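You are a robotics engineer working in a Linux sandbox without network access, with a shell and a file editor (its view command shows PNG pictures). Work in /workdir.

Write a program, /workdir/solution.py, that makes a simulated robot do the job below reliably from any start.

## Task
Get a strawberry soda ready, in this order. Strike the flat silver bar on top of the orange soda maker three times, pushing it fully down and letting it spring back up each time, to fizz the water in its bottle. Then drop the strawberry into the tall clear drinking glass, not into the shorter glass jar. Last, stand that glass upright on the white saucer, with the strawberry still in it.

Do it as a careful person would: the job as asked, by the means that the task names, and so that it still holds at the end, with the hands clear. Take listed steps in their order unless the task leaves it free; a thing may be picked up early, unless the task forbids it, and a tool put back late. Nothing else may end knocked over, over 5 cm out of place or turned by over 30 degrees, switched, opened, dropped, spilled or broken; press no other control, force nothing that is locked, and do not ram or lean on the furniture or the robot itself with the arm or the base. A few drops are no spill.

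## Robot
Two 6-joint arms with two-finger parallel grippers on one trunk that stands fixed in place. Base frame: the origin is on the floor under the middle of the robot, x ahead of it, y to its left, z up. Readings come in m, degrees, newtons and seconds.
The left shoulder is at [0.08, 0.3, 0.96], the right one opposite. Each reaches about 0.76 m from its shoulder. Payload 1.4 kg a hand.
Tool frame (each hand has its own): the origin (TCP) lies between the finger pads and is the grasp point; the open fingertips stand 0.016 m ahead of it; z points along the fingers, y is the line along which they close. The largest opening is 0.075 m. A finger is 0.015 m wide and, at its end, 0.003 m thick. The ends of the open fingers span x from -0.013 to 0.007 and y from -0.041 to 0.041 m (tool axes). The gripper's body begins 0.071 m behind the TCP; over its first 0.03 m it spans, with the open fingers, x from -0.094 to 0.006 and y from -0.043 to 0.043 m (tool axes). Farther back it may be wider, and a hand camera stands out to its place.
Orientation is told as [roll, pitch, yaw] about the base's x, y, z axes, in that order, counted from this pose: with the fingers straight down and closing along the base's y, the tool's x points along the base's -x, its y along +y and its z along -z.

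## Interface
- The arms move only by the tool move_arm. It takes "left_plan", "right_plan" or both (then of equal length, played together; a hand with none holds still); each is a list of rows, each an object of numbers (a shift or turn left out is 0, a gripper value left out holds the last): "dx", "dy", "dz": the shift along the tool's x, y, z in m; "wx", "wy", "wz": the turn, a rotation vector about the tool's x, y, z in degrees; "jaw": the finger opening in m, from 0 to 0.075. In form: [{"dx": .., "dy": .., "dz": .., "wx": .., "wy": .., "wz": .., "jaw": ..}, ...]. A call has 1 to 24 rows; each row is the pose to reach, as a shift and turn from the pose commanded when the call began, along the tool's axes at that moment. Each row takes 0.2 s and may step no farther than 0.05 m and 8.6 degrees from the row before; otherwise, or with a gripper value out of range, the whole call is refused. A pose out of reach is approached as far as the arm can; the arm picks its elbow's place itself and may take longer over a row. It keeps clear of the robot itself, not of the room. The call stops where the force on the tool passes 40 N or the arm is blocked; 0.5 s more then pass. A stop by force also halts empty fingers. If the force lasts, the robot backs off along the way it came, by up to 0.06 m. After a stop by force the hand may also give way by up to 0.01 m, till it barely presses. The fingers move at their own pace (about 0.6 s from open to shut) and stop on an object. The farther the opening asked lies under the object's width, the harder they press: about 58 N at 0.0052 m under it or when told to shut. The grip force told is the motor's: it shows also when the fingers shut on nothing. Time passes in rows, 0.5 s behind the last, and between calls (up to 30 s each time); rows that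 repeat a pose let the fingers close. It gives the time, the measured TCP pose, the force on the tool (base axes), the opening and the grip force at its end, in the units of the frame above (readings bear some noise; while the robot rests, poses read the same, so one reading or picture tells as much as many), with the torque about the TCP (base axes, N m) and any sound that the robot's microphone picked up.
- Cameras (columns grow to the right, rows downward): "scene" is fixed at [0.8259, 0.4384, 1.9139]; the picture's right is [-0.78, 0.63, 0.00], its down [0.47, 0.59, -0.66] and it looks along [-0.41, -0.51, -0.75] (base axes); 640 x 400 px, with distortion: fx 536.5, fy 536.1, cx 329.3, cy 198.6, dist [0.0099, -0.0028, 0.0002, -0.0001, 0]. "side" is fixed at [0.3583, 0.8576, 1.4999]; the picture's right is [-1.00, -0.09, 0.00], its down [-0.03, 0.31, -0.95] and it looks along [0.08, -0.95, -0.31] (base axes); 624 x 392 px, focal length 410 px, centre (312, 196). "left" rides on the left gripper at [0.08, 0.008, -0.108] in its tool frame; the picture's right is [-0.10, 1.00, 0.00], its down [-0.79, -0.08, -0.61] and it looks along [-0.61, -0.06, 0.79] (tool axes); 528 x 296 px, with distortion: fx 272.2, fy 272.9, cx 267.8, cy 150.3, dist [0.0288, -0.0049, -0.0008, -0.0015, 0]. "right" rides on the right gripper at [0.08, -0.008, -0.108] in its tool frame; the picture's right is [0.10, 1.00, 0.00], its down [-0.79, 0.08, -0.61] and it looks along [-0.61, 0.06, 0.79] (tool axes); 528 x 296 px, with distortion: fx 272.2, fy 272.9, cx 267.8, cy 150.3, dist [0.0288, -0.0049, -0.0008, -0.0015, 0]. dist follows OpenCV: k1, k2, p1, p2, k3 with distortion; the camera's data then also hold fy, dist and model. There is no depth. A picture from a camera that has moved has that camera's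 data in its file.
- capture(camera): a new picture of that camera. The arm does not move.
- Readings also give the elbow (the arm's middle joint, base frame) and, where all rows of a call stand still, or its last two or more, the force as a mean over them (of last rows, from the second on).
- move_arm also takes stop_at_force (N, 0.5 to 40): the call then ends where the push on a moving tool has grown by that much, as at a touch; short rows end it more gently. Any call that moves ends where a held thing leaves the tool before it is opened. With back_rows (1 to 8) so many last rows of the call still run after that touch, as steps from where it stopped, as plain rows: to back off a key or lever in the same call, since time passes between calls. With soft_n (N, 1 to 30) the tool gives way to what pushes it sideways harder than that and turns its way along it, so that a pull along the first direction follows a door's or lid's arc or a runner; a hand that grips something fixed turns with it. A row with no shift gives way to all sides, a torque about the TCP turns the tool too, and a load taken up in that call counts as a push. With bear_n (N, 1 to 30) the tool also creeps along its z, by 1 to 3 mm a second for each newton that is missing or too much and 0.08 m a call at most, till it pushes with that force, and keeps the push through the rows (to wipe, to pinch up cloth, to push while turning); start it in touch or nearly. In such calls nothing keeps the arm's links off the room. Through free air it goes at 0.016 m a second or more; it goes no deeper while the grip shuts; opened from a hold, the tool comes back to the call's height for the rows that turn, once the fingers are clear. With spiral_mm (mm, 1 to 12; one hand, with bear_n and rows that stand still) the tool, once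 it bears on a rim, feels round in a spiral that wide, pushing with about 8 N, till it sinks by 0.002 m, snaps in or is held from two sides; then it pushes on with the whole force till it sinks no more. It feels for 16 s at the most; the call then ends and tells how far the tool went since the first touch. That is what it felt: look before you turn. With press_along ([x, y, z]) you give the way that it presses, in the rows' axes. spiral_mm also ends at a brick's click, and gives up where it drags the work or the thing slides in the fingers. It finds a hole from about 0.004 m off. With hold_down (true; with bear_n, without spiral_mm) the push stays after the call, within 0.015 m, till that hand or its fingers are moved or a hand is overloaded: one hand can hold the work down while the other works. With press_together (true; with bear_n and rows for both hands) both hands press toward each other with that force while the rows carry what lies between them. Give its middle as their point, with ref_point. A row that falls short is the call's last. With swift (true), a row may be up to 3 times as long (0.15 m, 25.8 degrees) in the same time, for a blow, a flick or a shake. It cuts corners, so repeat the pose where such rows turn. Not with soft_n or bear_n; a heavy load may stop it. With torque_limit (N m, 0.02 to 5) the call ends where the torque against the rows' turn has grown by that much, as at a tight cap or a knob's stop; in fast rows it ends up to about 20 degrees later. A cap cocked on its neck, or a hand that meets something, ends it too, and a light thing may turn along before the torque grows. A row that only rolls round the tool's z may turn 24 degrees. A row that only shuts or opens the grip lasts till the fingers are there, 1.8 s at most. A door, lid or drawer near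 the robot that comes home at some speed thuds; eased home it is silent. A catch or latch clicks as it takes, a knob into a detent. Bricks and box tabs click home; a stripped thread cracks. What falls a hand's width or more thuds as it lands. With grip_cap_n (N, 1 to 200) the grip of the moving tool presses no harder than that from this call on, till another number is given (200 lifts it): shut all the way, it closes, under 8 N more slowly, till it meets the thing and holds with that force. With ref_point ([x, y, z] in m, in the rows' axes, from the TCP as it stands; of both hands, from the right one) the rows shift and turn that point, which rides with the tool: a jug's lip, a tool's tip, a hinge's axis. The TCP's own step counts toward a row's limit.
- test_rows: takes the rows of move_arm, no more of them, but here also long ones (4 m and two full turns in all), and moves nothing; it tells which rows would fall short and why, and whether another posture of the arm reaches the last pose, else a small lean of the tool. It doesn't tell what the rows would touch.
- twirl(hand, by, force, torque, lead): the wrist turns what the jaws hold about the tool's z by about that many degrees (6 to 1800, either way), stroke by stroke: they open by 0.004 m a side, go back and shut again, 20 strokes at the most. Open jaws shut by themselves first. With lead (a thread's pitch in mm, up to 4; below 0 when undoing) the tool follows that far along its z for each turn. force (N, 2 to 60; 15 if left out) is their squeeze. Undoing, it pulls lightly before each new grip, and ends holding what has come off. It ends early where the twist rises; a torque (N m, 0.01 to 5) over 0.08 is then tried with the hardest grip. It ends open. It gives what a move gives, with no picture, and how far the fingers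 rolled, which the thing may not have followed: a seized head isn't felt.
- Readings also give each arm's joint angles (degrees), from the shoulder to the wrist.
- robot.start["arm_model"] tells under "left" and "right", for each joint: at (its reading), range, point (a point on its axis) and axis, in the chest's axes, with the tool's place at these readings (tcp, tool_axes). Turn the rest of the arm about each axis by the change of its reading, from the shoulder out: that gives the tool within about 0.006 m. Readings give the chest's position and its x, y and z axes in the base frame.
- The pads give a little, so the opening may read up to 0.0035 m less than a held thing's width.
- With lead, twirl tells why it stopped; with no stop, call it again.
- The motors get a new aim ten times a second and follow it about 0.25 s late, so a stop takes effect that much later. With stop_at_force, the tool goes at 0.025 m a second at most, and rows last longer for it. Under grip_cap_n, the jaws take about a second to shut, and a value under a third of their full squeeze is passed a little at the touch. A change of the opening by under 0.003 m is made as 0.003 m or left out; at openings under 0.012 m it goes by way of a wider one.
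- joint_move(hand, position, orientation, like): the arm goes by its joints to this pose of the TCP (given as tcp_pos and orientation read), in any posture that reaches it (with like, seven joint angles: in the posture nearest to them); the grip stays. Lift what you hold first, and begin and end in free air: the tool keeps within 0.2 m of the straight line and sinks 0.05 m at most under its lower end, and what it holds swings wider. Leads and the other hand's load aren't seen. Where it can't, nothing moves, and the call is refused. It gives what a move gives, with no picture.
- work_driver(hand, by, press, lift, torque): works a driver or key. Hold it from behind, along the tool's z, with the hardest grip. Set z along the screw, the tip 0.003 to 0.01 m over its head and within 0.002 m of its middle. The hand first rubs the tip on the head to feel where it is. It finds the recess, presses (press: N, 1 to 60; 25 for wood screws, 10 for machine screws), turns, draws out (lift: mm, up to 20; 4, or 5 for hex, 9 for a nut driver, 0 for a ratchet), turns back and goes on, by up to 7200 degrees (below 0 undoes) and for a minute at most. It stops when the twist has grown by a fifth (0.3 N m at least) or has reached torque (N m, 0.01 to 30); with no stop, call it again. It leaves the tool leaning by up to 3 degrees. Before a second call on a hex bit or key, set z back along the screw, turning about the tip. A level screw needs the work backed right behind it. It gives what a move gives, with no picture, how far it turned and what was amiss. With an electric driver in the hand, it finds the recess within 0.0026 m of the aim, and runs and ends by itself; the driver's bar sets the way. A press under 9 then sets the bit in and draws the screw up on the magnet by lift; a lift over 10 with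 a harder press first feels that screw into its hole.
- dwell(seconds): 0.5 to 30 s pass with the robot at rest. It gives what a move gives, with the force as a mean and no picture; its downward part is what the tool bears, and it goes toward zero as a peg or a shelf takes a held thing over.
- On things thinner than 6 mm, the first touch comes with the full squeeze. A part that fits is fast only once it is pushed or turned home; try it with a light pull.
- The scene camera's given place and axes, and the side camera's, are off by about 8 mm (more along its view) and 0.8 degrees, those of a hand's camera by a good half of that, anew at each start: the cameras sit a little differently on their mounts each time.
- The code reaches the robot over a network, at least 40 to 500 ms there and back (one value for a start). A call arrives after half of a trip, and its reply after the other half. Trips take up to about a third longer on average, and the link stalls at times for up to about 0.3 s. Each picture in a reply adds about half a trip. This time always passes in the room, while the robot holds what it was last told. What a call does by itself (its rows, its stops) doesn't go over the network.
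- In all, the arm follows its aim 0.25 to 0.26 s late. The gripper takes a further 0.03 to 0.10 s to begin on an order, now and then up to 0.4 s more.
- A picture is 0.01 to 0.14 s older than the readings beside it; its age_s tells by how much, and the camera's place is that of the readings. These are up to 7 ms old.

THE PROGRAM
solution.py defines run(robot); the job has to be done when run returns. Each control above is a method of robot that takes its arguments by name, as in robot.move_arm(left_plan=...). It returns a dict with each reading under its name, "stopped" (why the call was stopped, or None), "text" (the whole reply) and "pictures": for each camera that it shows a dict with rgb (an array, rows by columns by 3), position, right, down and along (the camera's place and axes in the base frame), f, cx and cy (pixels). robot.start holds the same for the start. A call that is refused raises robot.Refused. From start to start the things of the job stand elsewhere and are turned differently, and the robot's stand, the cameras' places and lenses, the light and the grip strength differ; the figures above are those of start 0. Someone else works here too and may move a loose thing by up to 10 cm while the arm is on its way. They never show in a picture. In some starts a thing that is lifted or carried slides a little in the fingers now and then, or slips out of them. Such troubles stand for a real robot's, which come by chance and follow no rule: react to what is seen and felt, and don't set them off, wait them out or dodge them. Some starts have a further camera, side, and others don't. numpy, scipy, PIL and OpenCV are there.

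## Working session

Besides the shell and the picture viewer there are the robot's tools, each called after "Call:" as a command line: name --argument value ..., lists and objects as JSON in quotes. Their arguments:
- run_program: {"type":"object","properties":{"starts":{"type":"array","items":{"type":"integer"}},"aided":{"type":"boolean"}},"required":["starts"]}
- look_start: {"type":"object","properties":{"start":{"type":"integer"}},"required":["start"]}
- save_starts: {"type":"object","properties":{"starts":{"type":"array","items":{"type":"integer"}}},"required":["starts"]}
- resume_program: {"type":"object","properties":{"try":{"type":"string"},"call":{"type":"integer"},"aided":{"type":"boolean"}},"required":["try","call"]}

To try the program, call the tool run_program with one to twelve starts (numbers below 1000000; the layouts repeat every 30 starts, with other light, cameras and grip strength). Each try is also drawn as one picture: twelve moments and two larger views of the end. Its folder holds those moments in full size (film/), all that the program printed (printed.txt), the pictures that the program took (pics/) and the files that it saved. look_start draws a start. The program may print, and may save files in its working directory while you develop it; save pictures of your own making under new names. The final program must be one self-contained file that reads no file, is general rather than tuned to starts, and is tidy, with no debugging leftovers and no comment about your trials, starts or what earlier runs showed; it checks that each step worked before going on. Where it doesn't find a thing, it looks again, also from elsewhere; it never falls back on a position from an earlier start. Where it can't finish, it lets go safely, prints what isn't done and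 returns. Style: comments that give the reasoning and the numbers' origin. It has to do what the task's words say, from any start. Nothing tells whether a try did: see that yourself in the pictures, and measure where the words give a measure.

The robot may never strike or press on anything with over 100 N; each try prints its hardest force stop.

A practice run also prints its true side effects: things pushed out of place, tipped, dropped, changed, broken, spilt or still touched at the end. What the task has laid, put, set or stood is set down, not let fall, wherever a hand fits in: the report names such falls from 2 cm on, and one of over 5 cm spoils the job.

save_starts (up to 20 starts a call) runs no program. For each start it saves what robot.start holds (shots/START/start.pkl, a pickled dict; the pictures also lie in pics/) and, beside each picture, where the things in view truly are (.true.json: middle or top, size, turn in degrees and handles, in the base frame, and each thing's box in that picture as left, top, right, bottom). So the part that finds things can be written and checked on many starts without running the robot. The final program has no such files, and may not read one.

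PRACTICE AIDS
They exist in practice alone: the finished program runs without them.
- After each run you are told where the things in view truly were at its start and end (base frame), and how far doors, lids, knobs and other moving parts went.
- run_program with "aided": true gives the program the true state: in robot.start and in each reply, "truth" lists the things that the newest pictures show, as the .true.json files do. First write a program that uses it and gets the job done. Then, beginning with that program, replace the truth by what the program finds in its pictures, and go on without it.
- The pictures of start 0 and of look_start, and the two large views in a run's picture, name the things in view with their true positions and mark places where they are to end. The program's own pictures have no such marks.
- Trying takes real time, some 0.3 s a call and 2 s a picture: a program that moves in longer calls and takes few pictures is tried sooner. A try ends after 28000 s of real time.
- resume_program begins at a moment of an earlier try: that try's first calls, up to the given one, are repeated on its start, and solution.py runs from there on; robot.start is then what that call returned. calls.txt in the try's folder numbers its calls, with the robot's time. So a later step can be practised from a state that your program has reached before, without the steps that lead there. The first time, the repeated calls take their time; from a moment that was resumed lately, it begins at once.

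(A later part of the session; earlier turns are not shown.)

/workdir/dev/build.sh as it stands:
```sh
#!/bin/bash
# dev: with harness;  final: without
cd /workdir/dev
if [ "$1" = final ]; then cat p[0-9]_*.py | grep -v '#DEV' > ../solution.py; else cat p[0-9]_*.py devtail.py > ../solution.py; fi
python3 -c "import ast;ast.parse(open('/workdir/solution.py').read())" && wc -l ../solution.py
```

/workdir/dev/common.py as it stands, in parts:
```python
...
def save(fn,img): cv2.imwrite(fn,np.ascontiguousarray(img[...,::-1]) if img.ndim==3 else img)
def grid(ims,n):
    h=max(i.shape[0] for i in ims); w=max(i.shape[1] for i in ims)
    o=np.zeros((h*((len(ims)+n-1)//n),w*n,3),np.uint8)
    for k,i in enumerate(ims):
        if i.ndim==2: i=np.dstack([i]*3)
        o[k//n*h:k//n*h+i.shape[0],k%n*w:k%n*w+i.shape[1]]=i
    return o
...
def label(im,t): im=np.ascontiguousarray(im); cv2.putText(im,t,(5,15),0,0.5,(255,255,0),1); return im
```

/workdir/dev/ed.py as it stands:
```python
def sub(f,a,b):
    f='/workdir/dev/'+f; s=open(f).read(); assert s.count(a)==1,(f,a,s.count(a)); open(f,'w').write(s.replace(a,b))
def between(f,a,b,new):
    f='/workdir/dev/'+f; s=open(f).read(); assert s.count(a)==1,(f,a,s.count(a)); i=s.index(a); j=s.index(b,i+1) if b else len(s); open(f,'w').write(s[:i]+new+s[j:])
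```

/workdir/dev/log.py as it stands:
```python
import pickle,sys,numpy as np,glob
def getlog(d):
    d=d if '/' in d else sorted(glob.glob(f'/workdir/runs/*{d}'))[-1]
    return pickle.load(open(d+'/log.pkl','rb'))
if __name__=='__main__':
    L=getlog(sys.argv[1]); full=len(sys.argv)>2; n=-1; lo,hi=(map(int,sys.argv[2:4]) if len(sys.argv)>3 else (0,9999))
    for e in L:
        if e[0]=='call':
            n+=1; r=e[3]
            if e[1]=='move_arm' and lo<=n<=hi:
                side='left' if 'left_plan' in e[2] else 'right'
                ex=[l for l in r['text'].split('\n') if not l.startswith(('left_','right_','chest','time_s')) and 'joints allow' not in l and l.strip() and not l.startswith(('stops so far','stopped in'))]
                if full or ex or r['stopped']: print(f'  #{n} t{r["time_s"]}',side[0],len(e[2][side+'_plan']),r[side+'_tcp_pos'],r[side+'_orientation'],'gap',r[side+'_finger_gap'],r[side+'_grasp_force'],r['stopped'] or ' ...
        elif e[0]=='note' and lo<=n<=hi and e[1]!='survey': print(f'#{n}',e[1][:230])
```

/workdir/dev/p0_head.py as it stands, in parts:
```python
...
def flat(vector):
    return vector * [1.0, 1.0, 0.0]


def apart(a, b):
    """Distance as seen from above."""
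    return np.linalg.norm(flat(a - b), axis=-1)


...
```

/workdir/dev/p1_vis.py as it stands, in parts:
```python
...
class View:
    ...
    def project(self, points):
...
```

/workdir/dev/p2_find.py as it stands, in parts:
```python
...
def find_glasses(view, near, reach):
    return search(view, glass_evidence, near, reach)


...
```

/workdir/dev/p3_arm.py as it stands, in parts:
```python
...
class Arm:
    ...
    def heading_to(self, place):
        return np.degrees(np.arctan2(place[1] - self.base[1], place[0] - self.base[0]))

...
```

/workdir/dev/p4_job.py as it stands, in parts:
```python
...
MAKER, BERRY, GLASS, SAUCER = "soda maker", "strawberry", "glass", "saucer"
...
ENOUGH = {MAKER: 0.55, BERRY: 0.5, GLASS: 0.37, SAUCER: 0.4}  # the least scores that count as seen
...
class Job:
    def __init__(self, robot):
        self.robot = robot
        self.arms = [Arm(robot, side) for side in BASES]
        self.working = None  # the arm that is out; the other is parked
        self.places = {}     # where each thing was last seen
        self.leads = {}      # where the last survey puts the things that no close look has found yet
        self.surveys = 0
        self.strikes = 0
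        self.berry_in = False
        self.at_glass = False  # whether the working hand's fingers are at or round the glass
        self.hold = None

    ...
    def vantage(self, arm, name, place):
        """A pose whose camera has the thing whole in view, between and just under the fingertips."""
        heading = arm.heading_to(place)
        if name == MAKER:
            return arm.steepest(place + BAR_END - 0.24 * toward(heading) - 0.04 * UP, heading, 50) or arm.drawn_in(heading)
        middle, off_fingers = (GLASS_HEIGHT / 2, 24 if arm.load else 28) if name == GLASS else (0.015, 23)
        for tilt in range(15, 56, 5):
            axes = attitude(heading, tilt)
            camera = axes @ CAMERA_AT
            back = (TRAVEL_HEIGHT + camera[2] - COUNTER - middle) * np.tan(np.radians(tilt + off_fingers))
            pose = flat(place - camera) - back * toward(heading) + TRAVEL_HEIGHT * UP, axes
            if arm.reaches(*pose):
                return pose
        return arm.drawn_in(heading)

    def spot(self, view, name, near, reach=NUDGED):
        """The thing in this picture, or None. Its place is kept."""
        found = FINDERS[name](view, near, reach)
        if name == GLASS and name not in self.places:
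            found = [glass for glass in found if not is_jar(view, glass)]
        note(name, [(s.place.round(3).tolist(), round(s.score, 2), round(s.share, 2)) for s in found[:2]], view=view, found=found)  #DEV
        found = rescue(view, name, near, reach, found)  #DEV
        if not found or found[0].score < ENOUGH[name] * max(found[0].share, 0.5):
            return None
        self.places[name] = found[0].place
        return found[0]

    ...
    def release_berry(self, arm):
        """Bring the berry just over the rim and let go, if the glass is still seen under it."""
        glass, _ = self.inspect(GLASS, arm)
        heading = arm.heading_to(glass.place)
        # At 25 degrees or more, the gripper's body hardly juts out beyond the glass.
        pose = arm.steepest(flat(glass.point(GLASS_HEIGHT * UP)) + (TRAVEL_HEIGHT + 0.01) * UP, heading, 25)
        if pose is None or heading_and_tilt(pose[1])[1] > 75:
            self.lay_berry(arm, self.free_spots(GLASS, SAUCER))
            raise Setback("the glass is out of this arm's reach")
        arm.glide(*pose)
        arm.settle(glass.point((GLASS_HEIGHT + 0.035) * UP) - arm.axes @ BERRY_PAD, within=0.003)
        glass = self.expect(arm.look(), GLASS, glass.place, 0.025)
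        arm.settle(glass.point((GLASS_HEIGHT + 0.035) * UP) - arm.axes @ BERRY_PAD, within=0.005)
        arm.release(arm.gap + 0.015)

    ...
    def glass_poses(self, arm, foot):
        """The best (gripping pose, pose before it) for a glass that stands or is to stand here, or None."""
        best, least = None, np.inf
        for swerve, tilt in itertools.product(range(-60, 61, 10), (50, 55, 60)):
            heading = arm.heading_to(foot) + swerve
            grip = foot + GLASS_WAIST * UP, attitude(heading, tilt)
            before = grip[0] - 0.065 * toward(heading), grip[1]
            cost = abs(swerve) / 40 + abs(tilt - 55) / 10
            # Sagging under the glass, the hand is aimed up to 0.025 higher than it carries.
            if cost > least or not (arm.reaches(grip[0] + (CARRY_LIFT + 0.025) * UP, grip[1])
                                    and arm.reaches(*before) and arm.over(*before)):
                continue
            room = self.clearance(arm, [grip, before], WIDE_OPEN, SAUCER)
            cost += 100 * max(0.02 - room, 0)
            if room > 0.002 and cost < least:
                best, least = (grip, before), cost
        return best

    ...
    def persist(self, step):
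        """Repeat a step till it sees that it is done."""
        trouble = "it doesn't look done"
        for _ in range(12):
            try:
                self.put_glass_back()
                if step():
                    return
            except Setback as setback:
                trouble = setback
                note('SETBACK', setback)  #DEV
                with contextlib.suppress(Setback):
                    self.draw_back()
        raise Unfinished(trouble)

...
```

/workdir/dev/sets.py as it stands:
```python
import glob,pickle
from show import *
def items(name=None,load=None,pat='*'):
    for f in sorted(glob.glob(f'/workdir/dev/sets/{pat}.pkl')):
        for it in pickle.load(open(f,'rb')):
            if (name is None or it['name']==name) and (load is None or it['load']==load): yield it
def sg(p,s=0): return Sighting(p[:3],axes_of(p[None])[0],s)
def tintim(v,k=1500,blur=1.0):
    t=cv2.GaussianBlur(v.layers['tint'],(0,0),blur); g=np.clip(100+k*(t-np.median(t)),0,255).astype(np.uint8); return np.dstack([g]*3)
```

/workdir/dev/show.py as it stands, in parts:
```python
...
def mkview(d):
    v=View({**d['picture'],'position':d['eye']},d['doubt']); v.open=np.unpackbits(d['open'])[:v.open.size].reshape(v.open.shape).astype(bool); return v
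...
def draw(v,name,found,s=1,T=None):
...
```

```bash
cd /workdir/dev && export OMP_NUM_THREADS=1 OPENBLAS_NUM_THREADS=1; cat > t47.py <<'E'
from sets import *
ims=[]
want={('014_start29',106),('014_start29',112),('014_start29',102),('008_start4',61),('010_start7',76),('012_start19',93),('011_start12',84),('012_start27',82),('012_start26',136)}
for it in items('glass'):
    if (it['run'],it['n']) in want:
        v=mkview(it['d']); c=it['true']; f=find_glasses(v,flat(c)+[0.004,-0.004,0.89],0.14)
        im=draw(v,'glass',f); p=v.project(c); cv2.circle(im,tuple(np.round(p).astype(int).tolist()),3,(255,0,255),-1)
        ims.append(label(im,f"{it['run'][1:]} {it['n']} {f[0].score:.2f} {f[0].share:.2f} {((f[0].place-c)*1e3).round()}"))
save('o.png',grid(ims,3))
E
python3 t47.py
```

```text
(no output)
```

View /workdir/dev/o.png

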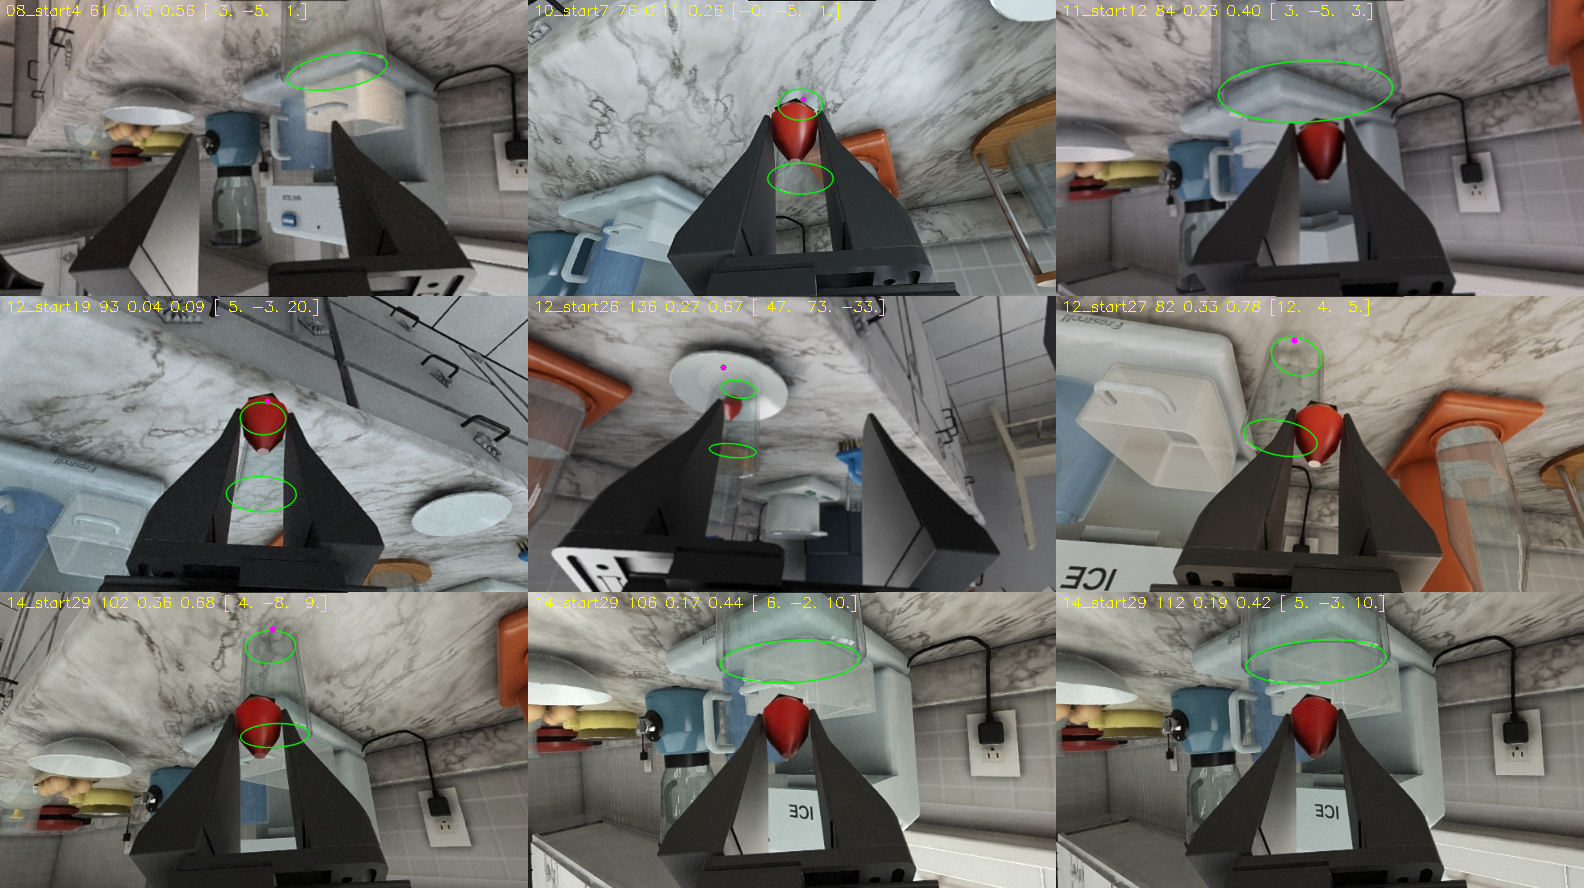

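```bash
cd /workdir/dev && export OMP_NUM_THREADS=1 OPENBLAS_NUM_THREADS=1; python3 - <<'E'
from ed import *
sub('p4_job.py','''        self.surveys = 0
''','''        self.surveys = 0
        self.swerve = 0      # degrees by which the hand heads off the straight way to a thing
''')
sub('p4_job.py','''        heading = arm.heading_to(place)
        if name == MAKER:''','''        heading = arm.heading_to(place) + self.swerve
        if name == MAKER:''')
sub('p4_job.py','''        if not found or found[0].score < ENOUGH[name] * max(found[0].share, 0.5):
            return None
''','''        if not found or found[0].score < ENOUGH[name] * max(found[0].share, 0.45):
            # What lies behind a clear or white thing may hide it, so the next look is from elsewhere.
            self.swerve = {0: 20, 20: -20, -20: 0}[self.swerve]
            return None
''')
sub('p4_job.py','''        heading = arm.heading_to(glass.place)
        # At 25 degrees''','''        heading = arm.heading_to(glass.place) + self.swerve
        # At 25 degrees''')
sub('p4_job.py','cost = abs(swerve) / 40 + abs(tilt - 55) / 10','cost = abs(swerve - self.swerve) / 40 + abs(tilt - 55) / 10')
sub('p4_job.py','''        trouble = "it doesn't look done"
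''','''        trouble, self.swerve = "it doesn't look done", 0
''')
E
cat > t48.py <<'E'
# false accepts: the glass is sought 5-10 cm from where it is; does a fit near there pass?
from sets import *
from multiprocessing import Pool
import zlib
def one(it):
    if it['run']=='010_start4' and it['n']>150 or it['run']=='011_start12' and it['n']>245 or it['run']=='014_start28' and it['n']>190: return []
    v=mkview(it['d']); c=it['true']; g=np.random.default_rng(zlib.crc32((it['run']+str(it['n'])).encode())); out=[]
    if apart(it['tcp'],c)>0.03: return []
    for k in range(5):
        a=g.uniform(0,6.28); near=c+g.uniform(.05,.1)*np.array([np.cos(a),np.sin(a),0]); near[2]=0.89
        f=find_glasses(v,near,0.14)
        if f and apart(f[0].place,near)<0.025: out.append((it['run'],it['n'],f[0].score,f[0].share))
        else: out.append(None)
    return out
if __name__=='__main__':
    with Pool(2) as p: R=[x for o in p.map(one,list(items('glass',load='berry'))) for x in o]
    F=sorted([r for r in R if r],key=lambda r:-r[2]/max(r[3],.45)); print(len(R),len(F),[(r[0],r[1],round(float(r[2]),2),round(float(r[3]),2)) for r in F[:10]])
E
python3 t48.py; ./build.sh
```

```text
225 14 [('014_start29', 112, 0.15, 0.58), ('014_start29', 118, 0.11, 0.55), ('010_start4', 94, 0.14, 0.81), ('014_start29', 106, 0.1, 0.58), ('014_start29', 112, 0.09, 0.62), ('014_start29', 106, 0.04, 0.14), ('012_start27', 87, 0.04, 0.15), ('012_start21', 97, 0.03, 0.09), ('014_start29', 118, 0.01, 0.08), ('014_start29', 106, -0.0, 0.0)]
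1291 ../solution.py
```

Call:
run_program --starts '[15,28,26,29,12,1,2,3]' --aided true

```text
start 15: the program ran to its end; ended at 245 s after 168 calls; force stops 0; side effects: none; picture: runs/020_start15/film.png
truly, at the start (base frame, m): soda maker lever middle [0.716, 0.02, 1.245], turned to -0.0 degrees (shut 0.0, open 8.0); strawberry middle [0.367, 0.075, 0.905], turned -79.0 degrees; water glass middle [0.509, -0.048, 0.945], turned 10.0 degrees; saucer middle [0.431, 0.209, 0.902], turned 35.0 degrees; scrub brush middle [0.46, 0.44, 0.925], turned 90.0 degrees; spoon drawer middle [0.551, -0.335, 0.748], slid to 0.0 (shut 0.0, open 0.359); utensil drawer middle [0.55, 0.25, 0.748], slid to 0.0 (shut 0.0, open 0.359); yogurt jar middle [0.53, 0.58, 0.933], turned -90.0 degrees; water filter tap middle [0.68, 0.267, 1.068], turned to -0.0 degrees (shut 0.0, open 90.0); filtered water jug middle [0.715, 0.3, 0.964], turned -90.0 degrees; gravity water filter middle [0.73, 0.3, 0.989], turned -90.0 degrees; wrap drawer middle [0.545, 0.25, 0.518], slid to 0.0 (shut 0.0, open 0.359); ice maker button middle [0.626, -0.46, 1.15], slid to -0.0 (shut 0.0, open 0.004)
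truly, at the end (base frame, m): soda maker lever middle [0.716, 0.021, 1.245], turned to -0.0 degrees (shut 0.0, open 8.0); strawberry middle [0.437, 0.191, 0.92], turned 3.0 degrees; water glass middle [0.437, 0.204, 0.95], turned 35.0 degrees; saucer middle [0.431, 0.209, 0.902], turned 35.0 degrees; scrub brush middle [0.46, 0.44, 0.925], turned 90.0 degrees; yogurt jar middle [0.53, 0.58, 0.933], turned -90.0 degrees; ice maker button middle [0.626, -0.46, 1.15], slid to -0.0 (shut 0.0, open 0.004); berry bowl middle [0.48, -0.7, 0.916], turned 90.0 degrees; yogurt starter cup middle [0.5, 0.74, 0.92], turned 90.0 degrees; ice maker water jug middle [0.659, -0.456, 0.995], turned -90.0 degrees
truly, parts that move: soda maker lever turns from 0 (shut) to 8 (open) degrees: -0 at the start, -0 to 1.3 on the way, -0 at the end; spoon drawer slides from 0 (shut) to 359 (open) mm: 0 at the start, 0 to 0 on the way, 0 at the end; utensil drawer slides from 0 (shut) to 359 (open) mm: 0 at the start, 0 to 0 on the way, 0 at the end; water filter tap turns from 0 (shut) to 90 (open) degrees: -0 at the start, -0 to -0 on the way, -0 at the end; wrap drawer slides from 0 (shut) to 359 (open) mm: 0 at the start, 0 to 0 on the way, 0 at the end; ice maker button slides from 0 (shut) to 4 (open) mm: -0 at the start, -0 to -0 on the way, -0 at the end; soda maker seal slides from 0 (shut) to 8 (open) mm: -0 at the start, -0 to 1.3 on the way, -0 at the end; yogurt maker button slides from 0 (shut) to 4 (open) mm: -0 at the start, -0 to -0 on the way, -0 at the end
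cpu 50

start 28: the program ran to its end; ended at 227 s after 163 calls; force stops 0; side effects: none; picture: runs/020_start28/film.png
truly, at the start (base frame, m): soda maker lever middle [0.716, -0.08, 1.245], turned to -0.0 degrees (shut 0.0, open 8.0); strawberry middle [0.541, -0.027, 0.905], turned 72.0 degrees; water glass middle [0.388, -0.206, 0.945], turned 15.0 degrees; saucer middle [0.522, 0.126, 0.902], turned 10.0 degrees; scrub brush middle [0.46, 0.34, 0.925], turned 90.0 degrees; yogurt jar middle [0.53, 0.48, 0.933], turned -90.0 degrees; spoon drawer middle [0.551, -0.435, 0.748], slid to 0.0 (shut 0.0, open 0.359); utensil drawer middle [0.55, 0.15, 0.748], slid to 0.0 (shut 0.0, open 0.359); yogurt maker button middle [0.638, 0.43, 0.934], slid to -0.0 (shut 0.0, open 0.004); ice bin middle [0.66, -0.444, 0.965], turned -90.0 degrees; yogurt starter cup middle [0.5, 0.64, 0.92], turned 90.0 degrees; ice maker water jug middle [0.659, -0.556, 0.995], turned -90.0 degrees; filtered water jug middle [0.715, 0.2, 0.964], turned -90.0 degrees; water filter tap middle [0.68, 0.167, 1.068], turned to -0.0 degrees (shut 0.0, open 90.0); gravity water filter middle [0.73, 0.2, 0.989], turned -90.0 degrees; yogurt maker middle [0.715, 0.48, 0.955], turned -90.0 degrees
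truly, at the end (base frame, m): soda maker lever middle [0.716, -0.08, 1.245], turned to -0.0 degrees (shut 0.0, open 8.0); strawberry middle [0.518, 0.125, 0.919], turned 88.0 degrees; water glass middle [0.521, 0.129, 0.95], turned 54.0 degrees; saucer middle [0.522, 0.126, 0.902], turned 10.0 degrees; scrub brush middle [0.46, 0.34, 0.925], turned 90.0 degrees; yogurt jar middle [0.53, 0.48, 0.933], turned -90.0 degrees; yogurt starter cup middle [0.5, 0.64, 0.92], turned 90.0 degrees; ice maker button middle [0.626, -0.56, 1.15], slid to -0.0 (shut 0.0, open 0.004); yogurt maker button middle [0.638, 0.43, 0.934], slid to -0.0 (shut 0.0, open 0.004); ice bin middle [0.66, -0.444, 0.965], turned -90.0 degrees; ice maker water jug middle [0.659, -0.556, 0.995], turned -90.0 degrees
truly, parts that move: soda maker lever turns from 0 (shut) to 8 (open) degrees: -0 at the start, -0 to 7.3 on the way, -0 at the end; spoon drawer slides from 0 (shut) to 359 (open) mm: 0 at the start, 0 to 0 on the way, 0 at the end; utensil drawer slides from 0 (shut) to 359 (open) mm: 0 at the start, 0 to 0 on the way, 0 at the end; yogurt maker button slides from 0 (shut) to 4 (open) mm: -0 at the start, -0 to -0 on the way, -0 at the end; water filter tap turns from 0 (shut) to 90 (open) degrees: -0 at the start, -0 to -0 on the way, -0 at the end; ice maker button slides from 0 (shut) to 4 (open) mm: -0 at the start, -0 to -0 on the way, -0 at the end; soda maker seal slides from 0 (shut) to 8 (open) mm: -0 at the start, -0 to 6.8 on the way, -0 at the end
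cpu 45

start 26: the program ran to its end; ended at 227 s after 155 calls; force stops 0; side effects: none; picture: runs/020_start26/film.png
truly, at the start (base frame, m): soda maker lever middle [0.716, 0.02, 1.245], turned to -0.0 degrees (shut 0.0, open 8.0); strawberry middle [0.441, 0.008, 0.905], turned 3.0 degrees; water glass middle [0.436, -0.24, 0.945], turned -96.0 degrees; saucer middle [0.498, 0.148, 0.902], turned 105.0 degrees; scrub brush middle [0.46, 0.44, 0.925], turned 90.0 degrees; spoon drawer middle [0.551, -0.335, 0.748], slid to 0.0 (shut 0.0, open 0.359); utensil drawer middle [0.55, 0.25, 0.748], slid to 0.0 (shut 0.0, open 0.359); yogurt jar middle [0.53, 0.58, 0.933], turned -90.0 degrees; ice bin middle [0.66, -0.344, 0.965], turned -90.0 degrees; ice maker water jug middle [0.659, -0.456, 0.995], turned -90.0 degrees; yogurt maker button middle [0.638, 0.53, 0.934], slid to -0.0 (shut 0.0, open 0.004); filtered water jug middle [0.715, 0.3, 0.964], turned -90.0 degrees; gravity water filter middle [0.73, 0.3, 0.989], turned -90.0 degrees; wrap drawer middle [0.545, 0.25, 0.518], slid to 0.0 (shut 0.0, open 0.359)
truly, at the end (base frame, m): soda maker lever middle [0.716, 0.018, 1.245], turned to -0.0 degrees (shut 0.0, open 8.0); strawberry middle [0.509, 0.157, 0.92], turned -3.0 degrees; water glass middle [0.498, 0.152, 0.95], turned -63.0 degrees; saucer middle [0.498, 0.148, 0.902], turned 105.0 degrees; scrub brush middle [0.46, 0.44, 0.925], turned 90.0 degrees; yogurt jar middle [0.53, 0.58, 0.933], turned -90.0 degrees; ice maker button middle [0.626, -0.46, 1.15], slid to -0.0 (shut 0.0, open 0.004); berry bowl middle [0.48, -0.7, 0.916], turned 90.0 degrees; ice maker water jug middle [0.659, -0.456, 0.995],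 turned -90.0 degrees; yogurt maker button middle [0.638, 0.53, 0.934], slid to -0.0 (shut 0.0, open 0.004); yogurt starter cup middle [0.5, 0.74, 0.92], turned 90.0 degrees; ice bin middle [0.66, -0.344, 0.965], turned -90.0 degrees
truly, parts that move: soda maker lever turns from 0 (shut) to 8 (open) degrees: -0 at the start, -0 to 1.3 on the way, -0 at the end; spoon drawer slides from 0 (shut) to 359 (open) mm: 0 at the start, 0 to 0 on the way, 0 at the end; utensil drawer slides from 0 (shut) to 359 (open) mm: 0 at the start, 0 to 0 on the way, 0 at the end; yogurt maker button slides from 0 (shut) to 4 (open) mm: -0 at the start, -0 to -0 on the way, -0 at the end; wrap drawer slides from 0 (shut) to 359 (open) mm: 0 at the start, 0 to 0 on the way, 0 at the end; ice maker button slides from 0 (shut) to 4 (open) mm: -0 at the start, -0 to -0 on the way, -0 at the end; water filter tap turns from 0 (shut) to 90 (open) degrees: -0 at the start, -0 to -0 on the way, -0 at the end; soda maker seal slides from 0 (shut) to 8 (open) mm: -0 at the start, -0 to 1.2 on the way, -0 at the end
cpu 49

start 29: the program ran to its end; ended at 276 s after 179 calls; force stops 0; side effects: none; picture: runs/020_start29/film.png
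truly, at the start (base frame, m): soda maker lever middle [0.766, 0.22, 1.245], turned to -0.0 degrees (shut 0.0, open 8.0); strawberry middle [0.544, 0.153, 0.905], turned -20.0 degrees; water glass middle [0.539, -0.035, 0.945], turned -50.0 degrees; saucer middle [0.482, 0.391, 0.902], turned -158.0 degrees; berry bowl middle [0.53, -0.5, 0.916], turned 90.0 degrees; utensil drawer middle [0.6, 0.45, 0.748], slid to 0.0 (shut 0.0, open 0.359); spoon drawer middle [0.601, -0.135, 0.748], slid to 0.0 (shut 0.0, open 0.359); scrub brush middle [0.51, 0.64, 0.925], turned 90.0 degrees; ice maker water jug middle [0.709, -0.256, 0.995], turned -90.0 degrees; soda maker bottle middle [0.73, 0.22, 1.012], turned -90.0 degrees; ice bin middle [0.71, -0.144, 0.965], turned -90.0 degrees
truly, at the end (base frame, m): soda maker lever middle [0.766, 0.22, 1.245], turned to -0.0 degrees (shut 0.0, open 8.0); strawberry middle [0.478, 0.388, 0.92], turned 12.0 degrees; water glass middle [0.484, 0.391, 0.95], turned -4.0 degrees; saucer middle [0.482, 0.391, 0.902], turned -158.0 degrees; berry bowl middle [0.53, -0.5, 0.916], turned 90.0 degrees; scrub brush middle [0.51, 0.64, 0.925], turned 90.0 degrees; brown egg middle [0.555, -0.731, 0.922], turned 90.0 degrees
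truly, parts that move: soda maker lever turns from 0 (shut) to 8 (open) degrees: -0 at the start, -0 to 7.3 on the way, -0 at the end; utensil drawer slides from 0 (shut) to 359 (open) mm: 0 at the start, 0 to 0 on the way, 0 at the end; spoon drawer slides from 0 (shut) to 359 (open) mm: 0 at the start, 0 to 0 on the way, 0 at the end; soda maker seal slides from 0 (shut) to 8 (open) mm: -0 at the start, -0 to 6.8 on the way, -0 at the end; ice maker button slides from 0 (shut) to 4 (open) mm: -0 at the start, -0 to -0 on the way, -0 at the end; water filter tap turns from 0 (shut) to 90 (open) degrees: -0 at the start, -0 to -0 on the way, -0 at the end; yogurt maker button slides from 0 (shut) to 4 (open) mm: -0 at the start, -0 to -0 on the way, -0 at the end
cpu 46

start 12: the program ran to its end; ended at 345 s after 257 calls; force stops 0; side effects: none; picture: runs/020_start12/film.png
truly, at the start (base frame, m): soda maker lever middle [0.766, 0.17, 1.245], turned to -0.0 degrees (shut 0.0, open 8.0); strawberry middle [0.568, 0.193, 0.905], turned -172.0 degrees; water glass middle [0.502, 0.014, 0.945], turned -88.0 degrees; saucer middle [0.479, 0.376, 0.902], turned 109.0 degrees; berry bowl middle [0.53, -0.55, 0.916], turned 90.0 degrees; utensil drawer middle [0.6, 0.4, 0.748], slid to 0.0 (shut 0.0, open 0.359); spoon drawer middle [0.601, -0.185, 0.748], slid to 0.0 (shut 0.0, open 0.359); scrub brush middle [0.51, 0.59, 0.925], turned 90.0 degrees; ice maker water jug middle [0.709, -0.306, 0.995], turned -90.0 degrees; ice bin middle [0.71, -0.194, 0.965], turned -90.0 degrees
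truly, at the end (base frame, m): soda maker lever middle [0.766, 0.17, 1.245], turned to -0.0 degrees (shut 0.0, open 8.0); strawberry middle [0.478, 0.378, 0.919], turned -162.0 degrees; water glass middle [0.475, 0.377, 0.95], turned -59.0 degrees; saucer middle [0.479, 0.376, 0.902], turned 109.0 degrees; scrub brush middle [0.51, 0.59, 0.925], turned 90.0 degrees; berry bowl middle [0.53, -0.55, 0.916], turned 90.0 degrees; ice maker button middle [0.676, -0.31, 1.15], slid to -0.0 (shut 0.0, open 0.004)
truly, parts that move: soda maker lever turns from 0 (shut) to 8 (open) degrees: -0 at the start, -0 to 7.3 on the way, -0 at the end; utensil drawer slides from 0 (shut) to 359 (open) mm: 0 at the start, 0 to 0 on the way, 0 at the end; spoon drawer slides from 0 (shut) to 359 (open) mm: 0 at the start, 0 to 0 on the way, 0 at the end; water filter tap turns from 0 (shut) to 90 (open) degrees: -0 at the start, -0 to -0 on the way, -0 at the end; soda maker seal slides from 0 (shut) to 8 (open) mm: -0 at the start, -0 to 6.8 on the way, -0 at the end; ice maker button slides from 0 (shut) to 4 (open) mm: -0 at the start, -0 to -0 on the way, -0 at the end; yogurt maker button slides from 0 (shut) to 4 (open) mm: -0 at the start, -0 to -0 on the way, -0 at the end
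cpu 47

start 1: the program ran to its end; ended at 194 s after 146 calls; force stops 0; side effects: none; picture: runs/020_start1/film.png
truly, at the start (base frame, m): soda maker lever middle [0.766, 0.22, 1.245], turned to -0.0 degrees (shut 0.0, open 8.0); strawberry middle [0.416, 0.127, 0.905], turned -113.0 degrees; water glass middle [0.499, 0.105, 0.945], turned -49.0 degrees; saucer middle [0.506, 0.436, 0.902], turned 94.0 degrees; berry bowl middle [0.53, -0.5, 0.916], turned 90.0 degrees; utensil drawer middle [0.6, 0.45, 0.748], slid to 0.0 (shut 0.0, open 0.359); spoon drawer middle [0.601, -0.135, 0.748], slid to 0.0 (shut 0.0, open 0.359); scrub brush middle [0.51, 0.64, 0.925], turned 90.0 degrees; ice maker water jug middle [0.709, -0.256, 0.995], turned -90.0 degrees; soda maker bottle middle [0.73, 0.22, 1.012], turned -90.0 degrees; ice bin middle [0.71, -0.144, 0.965], turned -90.0 degrees
truly, at the end (base frame, m): soda maker lever middle [0.766, 0.22, 1.245], turned to -0.0 degrees (shut 0.0, open 8.0); strawberry middle [0.496, 0.437, 0.921], turned -57.0 degrees; water glass middle [0.51, 0.439, 0.95], turned -6.0 degrees; saucer middle [0.506, 0.436, 0.902], turned 94.0 degrees; berry bowl middle [0.53, -0.5, 0.916], turned 90.0 degrees; scrub brush middle [0.51, 0.64, 0.925], turned 90.0 degrees; ice maker button middle [0.676, -0.26, 1.15], slid to -0.0 (shut 0.0, open 0.004)
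truly, parts that move: soda maker lever turns from 0 (shut) to 8 (open) degrees: -0 at the start, -0 to 7.3 on the way, -0 at the end; utensil drawer slides from 0 (shut) to 359 (open) mm: 0 at the start, 0 to 0 on the way, 0 at the end; spoon drawer slides from 0 (shut) to 359 (open) mm: 0 at the start, 0 to 0 on the way, 0 at the end; soda maker seal slides from 0 (shut) to 8 (open) mm: -0 at the start, -0 to 6.9 on the way, -0 at the end; ice maker button slides from 0 (shut) to 4 (open) mm: -0 at the start, -0 to -0 on the way, -0 at the end; water filter tap turns from 0 (shut) to 90 (open) degrees: -0 at the start, -0 to -0 on the way, -0 at the end; yogurt maker button slides from 0 (shut) to 4 (open) mm: -0 at the start, -0 to -0 on the way, -0 at the end
cpu 49

start 2: the program ran to its end; ended at 210 s after 160 calls; force stops 0; side effects: none; picture: runs/020_start2/film.png
truly, at the start (base frame, m): soda maker lever middle [0.716, -0.08, 1.245], turned to -0.0 degrees (shut 0.0, open 8.0); strawberry middle [0.431, -0.032, 0.905], turned -94.0 degrees; water glass middle [0.508, -0.28, 0.945], turned -27.0 degrees; saucer middle [0.493, 0.149, 0.902], turned 38.0 degrees; scrub brush middle [0.46, 0.34, 0.925], turned 90.0 degrees; yogurt jar middle [0.53, 0.48, 0.933], turned -90.0 degrees; spoon drawer middle [0.551, -0.435, 0.748], slid to 0.0 (shut 0.0, open 0.359); utensil drawer middle [0.55, 0.15, 0.748], slid to 0.0 (shut 0.0, open 0.359); yogurt starter cup middle [0.5, 0.64, 0.92], turned 90.0 degrees; ice bin middle [0.66, -0.444, 0.965], turned -90.0 degrees; filtered water jug middle [0.715, 0.2, 0.964], turned -90.0 degrees; gravity water filter middle [0.73, 0.2, 0.989], turned -90.0 degrees; soda maker bottle middle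 [0.68, -0.08, 1.012], turned -90.0 degrees
truly, at the end (base frame, m): soda maker lever middle [0.716, -0.08, 1.245], turned to -0.0 degrees (shut 0.0, open 8.0); strawberry middle [0.5, 0.155, 0.92], turned -73.0 degrees; water glass middle [0.49, 0.15, 0.95], turned 18.0 degrees; saucer middle [0.493, 0.149, 0.902], turned 38.0 degrees; scrub brush middle [0.46, 0.34, 0.925], turned 90.0 degrees; yogurt jar middle [0.53, 0.48, 0.933], turned -90.0 degrees; yogurt starter cup middle [0.5, 0.64, 0.92], turned 90.0 degrees; ice maker button middle [0.626, -0.56, 1.15], slid to -0.0 (shut 0.0, open 0.004); ice maker water jug middle [0.659, -0.556, 0.995], turned -90.0 degrees; ice bin middle [0.66, -0.444, 0.965], turned -90.0 degrees
truly, parts that move: soda maker lever turns from 0 (shut) to 8 (open) degrees: -0 at the start, -0 to 7.3 on the way, -0 at the end; spoon drawer slides from 0 (shut) to 359 (open) mm: 0 at the start, 0 to 0 on the way, 0 at the end; utensil drawer slides from 0 (shut) to 359 (open) mm: 0 at the start, 0 to 0 on the way, 0 at the end; ice maker button slides from 0 (shut) to 4 (open) mm: -0 at the start, -0 to -0 on the way, -0 at the end; soda maker seal slides from 0 (shut) to 8 (open) mm: -0 at the start, -0 to 6.8 on the way, -0 at the end; yogurt maker button slides from 0 (shut) to 4 (open) mm: -0 at the start, -0 to -0 on the way, -0 at the end; water filter tap turns from 0 (shut) to 90 (open) degrees: -0 at the start, -0 to -0 on the way, -0 at the end; wrap drawer slides from 0 (shut) to 359 (open) mm: 0 at the start, 0 to 0 on the way, 0 at the end
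cpu 46

start 3: the program ran to its end; ended at 240 s after 144 calls; force stops 0; side effects: none; picture: runs/020_start3/film.png
truly, at the start (base frame, m): soda maker lever middle [0.766, 0.17, 1.245], turned to -0.0 degrees (shut 0.0, open 8.0); strawberry middle [0.434, 0.155, 0.905], turned -83.0 degrees; water glass middle [0.574, 0.131, 0.945], turned -166.0 degrees; saucer middle [0.525, 0.315, 0.902], turned 166.0 degrees; berry bowl middle [0.53, -0.55, 0.916], turned 90.0 degrees; utensil drawer middle [0.6, 0.4, 0.748], slid to 0.0 (shut 0.0, open 0.359); spoon drawer middle [0.601, -0.185, 0.748], slid to 0.0 (shut 0.0, open 0.359); scrub brush middle [0.51, 0.59, 0.925], turned 90.0 degrees; ice maker water jug middle [0.709, -0.306, 0.995], turned -90.0 degrees; ice bin middle [0.71, -0.194, 0.965], turned -90.0 degrees
truly, at the end (base frame, m): soda maker lever middle [0.766, 0.17, 1.245], turned to -0.0 degrees (shut 0.0, open 8.0); strawberry middle [0.535, 0.313, 0.919], turned -62.0 degrees; water glass middle [0.527, 0.313, 0.95], turned -146.0 degrees; saucer middle [0.525, 0.315, 0.902], turned 166.0 degrees; berry bowl middle [0.53, -0.55, 0.916], turned 90.0 degrees; scrub brush middle [0.51, 0.59, 0.925], turned 90.0 degrees; ice maker button middle [0.676, -0.31, 1.15], slid to -0.0 (shut 0.0, open 0.004)
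truly, parts that move: soda maker lever turns from 0 (shut) to 8 (open) degrees: -0 at the start, -0 to 7.3 on the way, -0 at the end; utensil drawer slides from 0 (shut) to 359 (open) mm: 0 at the start, 0 to 0 on the way, 0 at the end; spoon drawer slides from 0 (shut) to 359 (open) mm: 0 at the start, 0 to 0 on the way, 0 at the end; soda maker seal slides from 0 (shut) to 8 (open) mm: -0 at the start, -0 to 6.8 on the way, -0 at the end; ice maker button slides from 0 (shut) to 4 (open) mm: -0 at the start, -0 to -0 on the way, -0 at the end; water filter tap turns from 0 (shut) to 90 (open) degrees: -0 at the start, -0 to -0 on the way, -0 at the end; yogurt maker button slides from 0 (shut) to 4 (open) mm: -0 at the start, -0 to -0 on the way, -0 at the end
cpu 44
```

```bash
cd /workdir/dev && python3 summ.py 020 | cut -c1-260 | head -150
```

```text
020_start1 146 calls; lever 7.3 7.3 7.3 | final [3, 3, 49] nudged [] 
    #63 SETBACK the strawberry isn't where it was; #113 glass gap 0.0629; #144 on saucer? 0.0023 cpu 49
020_start2 160 calls; lever 7.3 1.7 7.3 7.3 | final [-2, 1, 49] nudged [] 
    #51 STOP the arm was blocked (hand on something outside); #123 glass gap 0.0646; #158 on saucer? 0.0030 cpu 46
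020_start3 144 calls; lever 2.0 2.0 7.3 7.3 | final [1, -2, 48] nudged [] 
    #44 STOP the arm was blocked (hand on something outside); #48 STOP the arm was blocked (hand on something outside); #110 glass gap 0.0658; #142 on saucer? 0.0022 cpu 44
020_start12 257 calls; lever 1.9 2.1 7.3 7.3 | final [-4, 1, 48] nudged [(146, [1, 27, 0])] 
    #44 STOP the arm was blocked (hand on something outside); #49 STOP the arm was blocked (hand on something outside); #118 glass gap 0.0669; #129 SETBACK the glass has slid in the fingers; #174 glass gap 0.0627; #207 on saucer? 0.0187; #234 glass gap 0.0630;
020_start15 168 calls; lever 1.0 1.3 1.3 | final [6, -5, 48] nudged [] 
    #55 STOP the arm was blocked (hand on something outside); #60 STOP the arm was blocked (hand on something outside); #65 STOP the arm was blocked (hand on something outside); #76 SETBACK the strawberry isn't where it was; #134 glass gap 0.0697; #166 on sauc
020_start26 155 calls; lever 1.0 0.2 1.3 | final [1, 2, 49] nudged [(114, [2, 1, 2])] 
    #52 STOP the arm was blocked (hand on something outside); #57 STOP the arm was blocked (hand on something outside); #61 STOP the arm was blocked (hand on something outside); #114 glass gap 0.0641; #153 on saucer? 0.0065 cpu 49
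020_start28 163 calls; lever 7.3 7.3 7.3 | final [-3, 3, 49] nudged [] 
    #119 glass gap 0.0658; #161 on saucer? 0.0017 cpu 45
020_start29 179 calls; lever 7.3 1.6 7.3 1.9 | final [0, 1, 49] nudged [] 
    #53 STOP the arm was blocked (hand on something outside); #59 STOP the arm was blocked (hand on something outside); #72 SETBACK the strawberry isn't where it was; #103 SETBACK the glass isn't where it was; #140 glass gap 0.0656; #177 on saucer? 0.0035 cpu 
```

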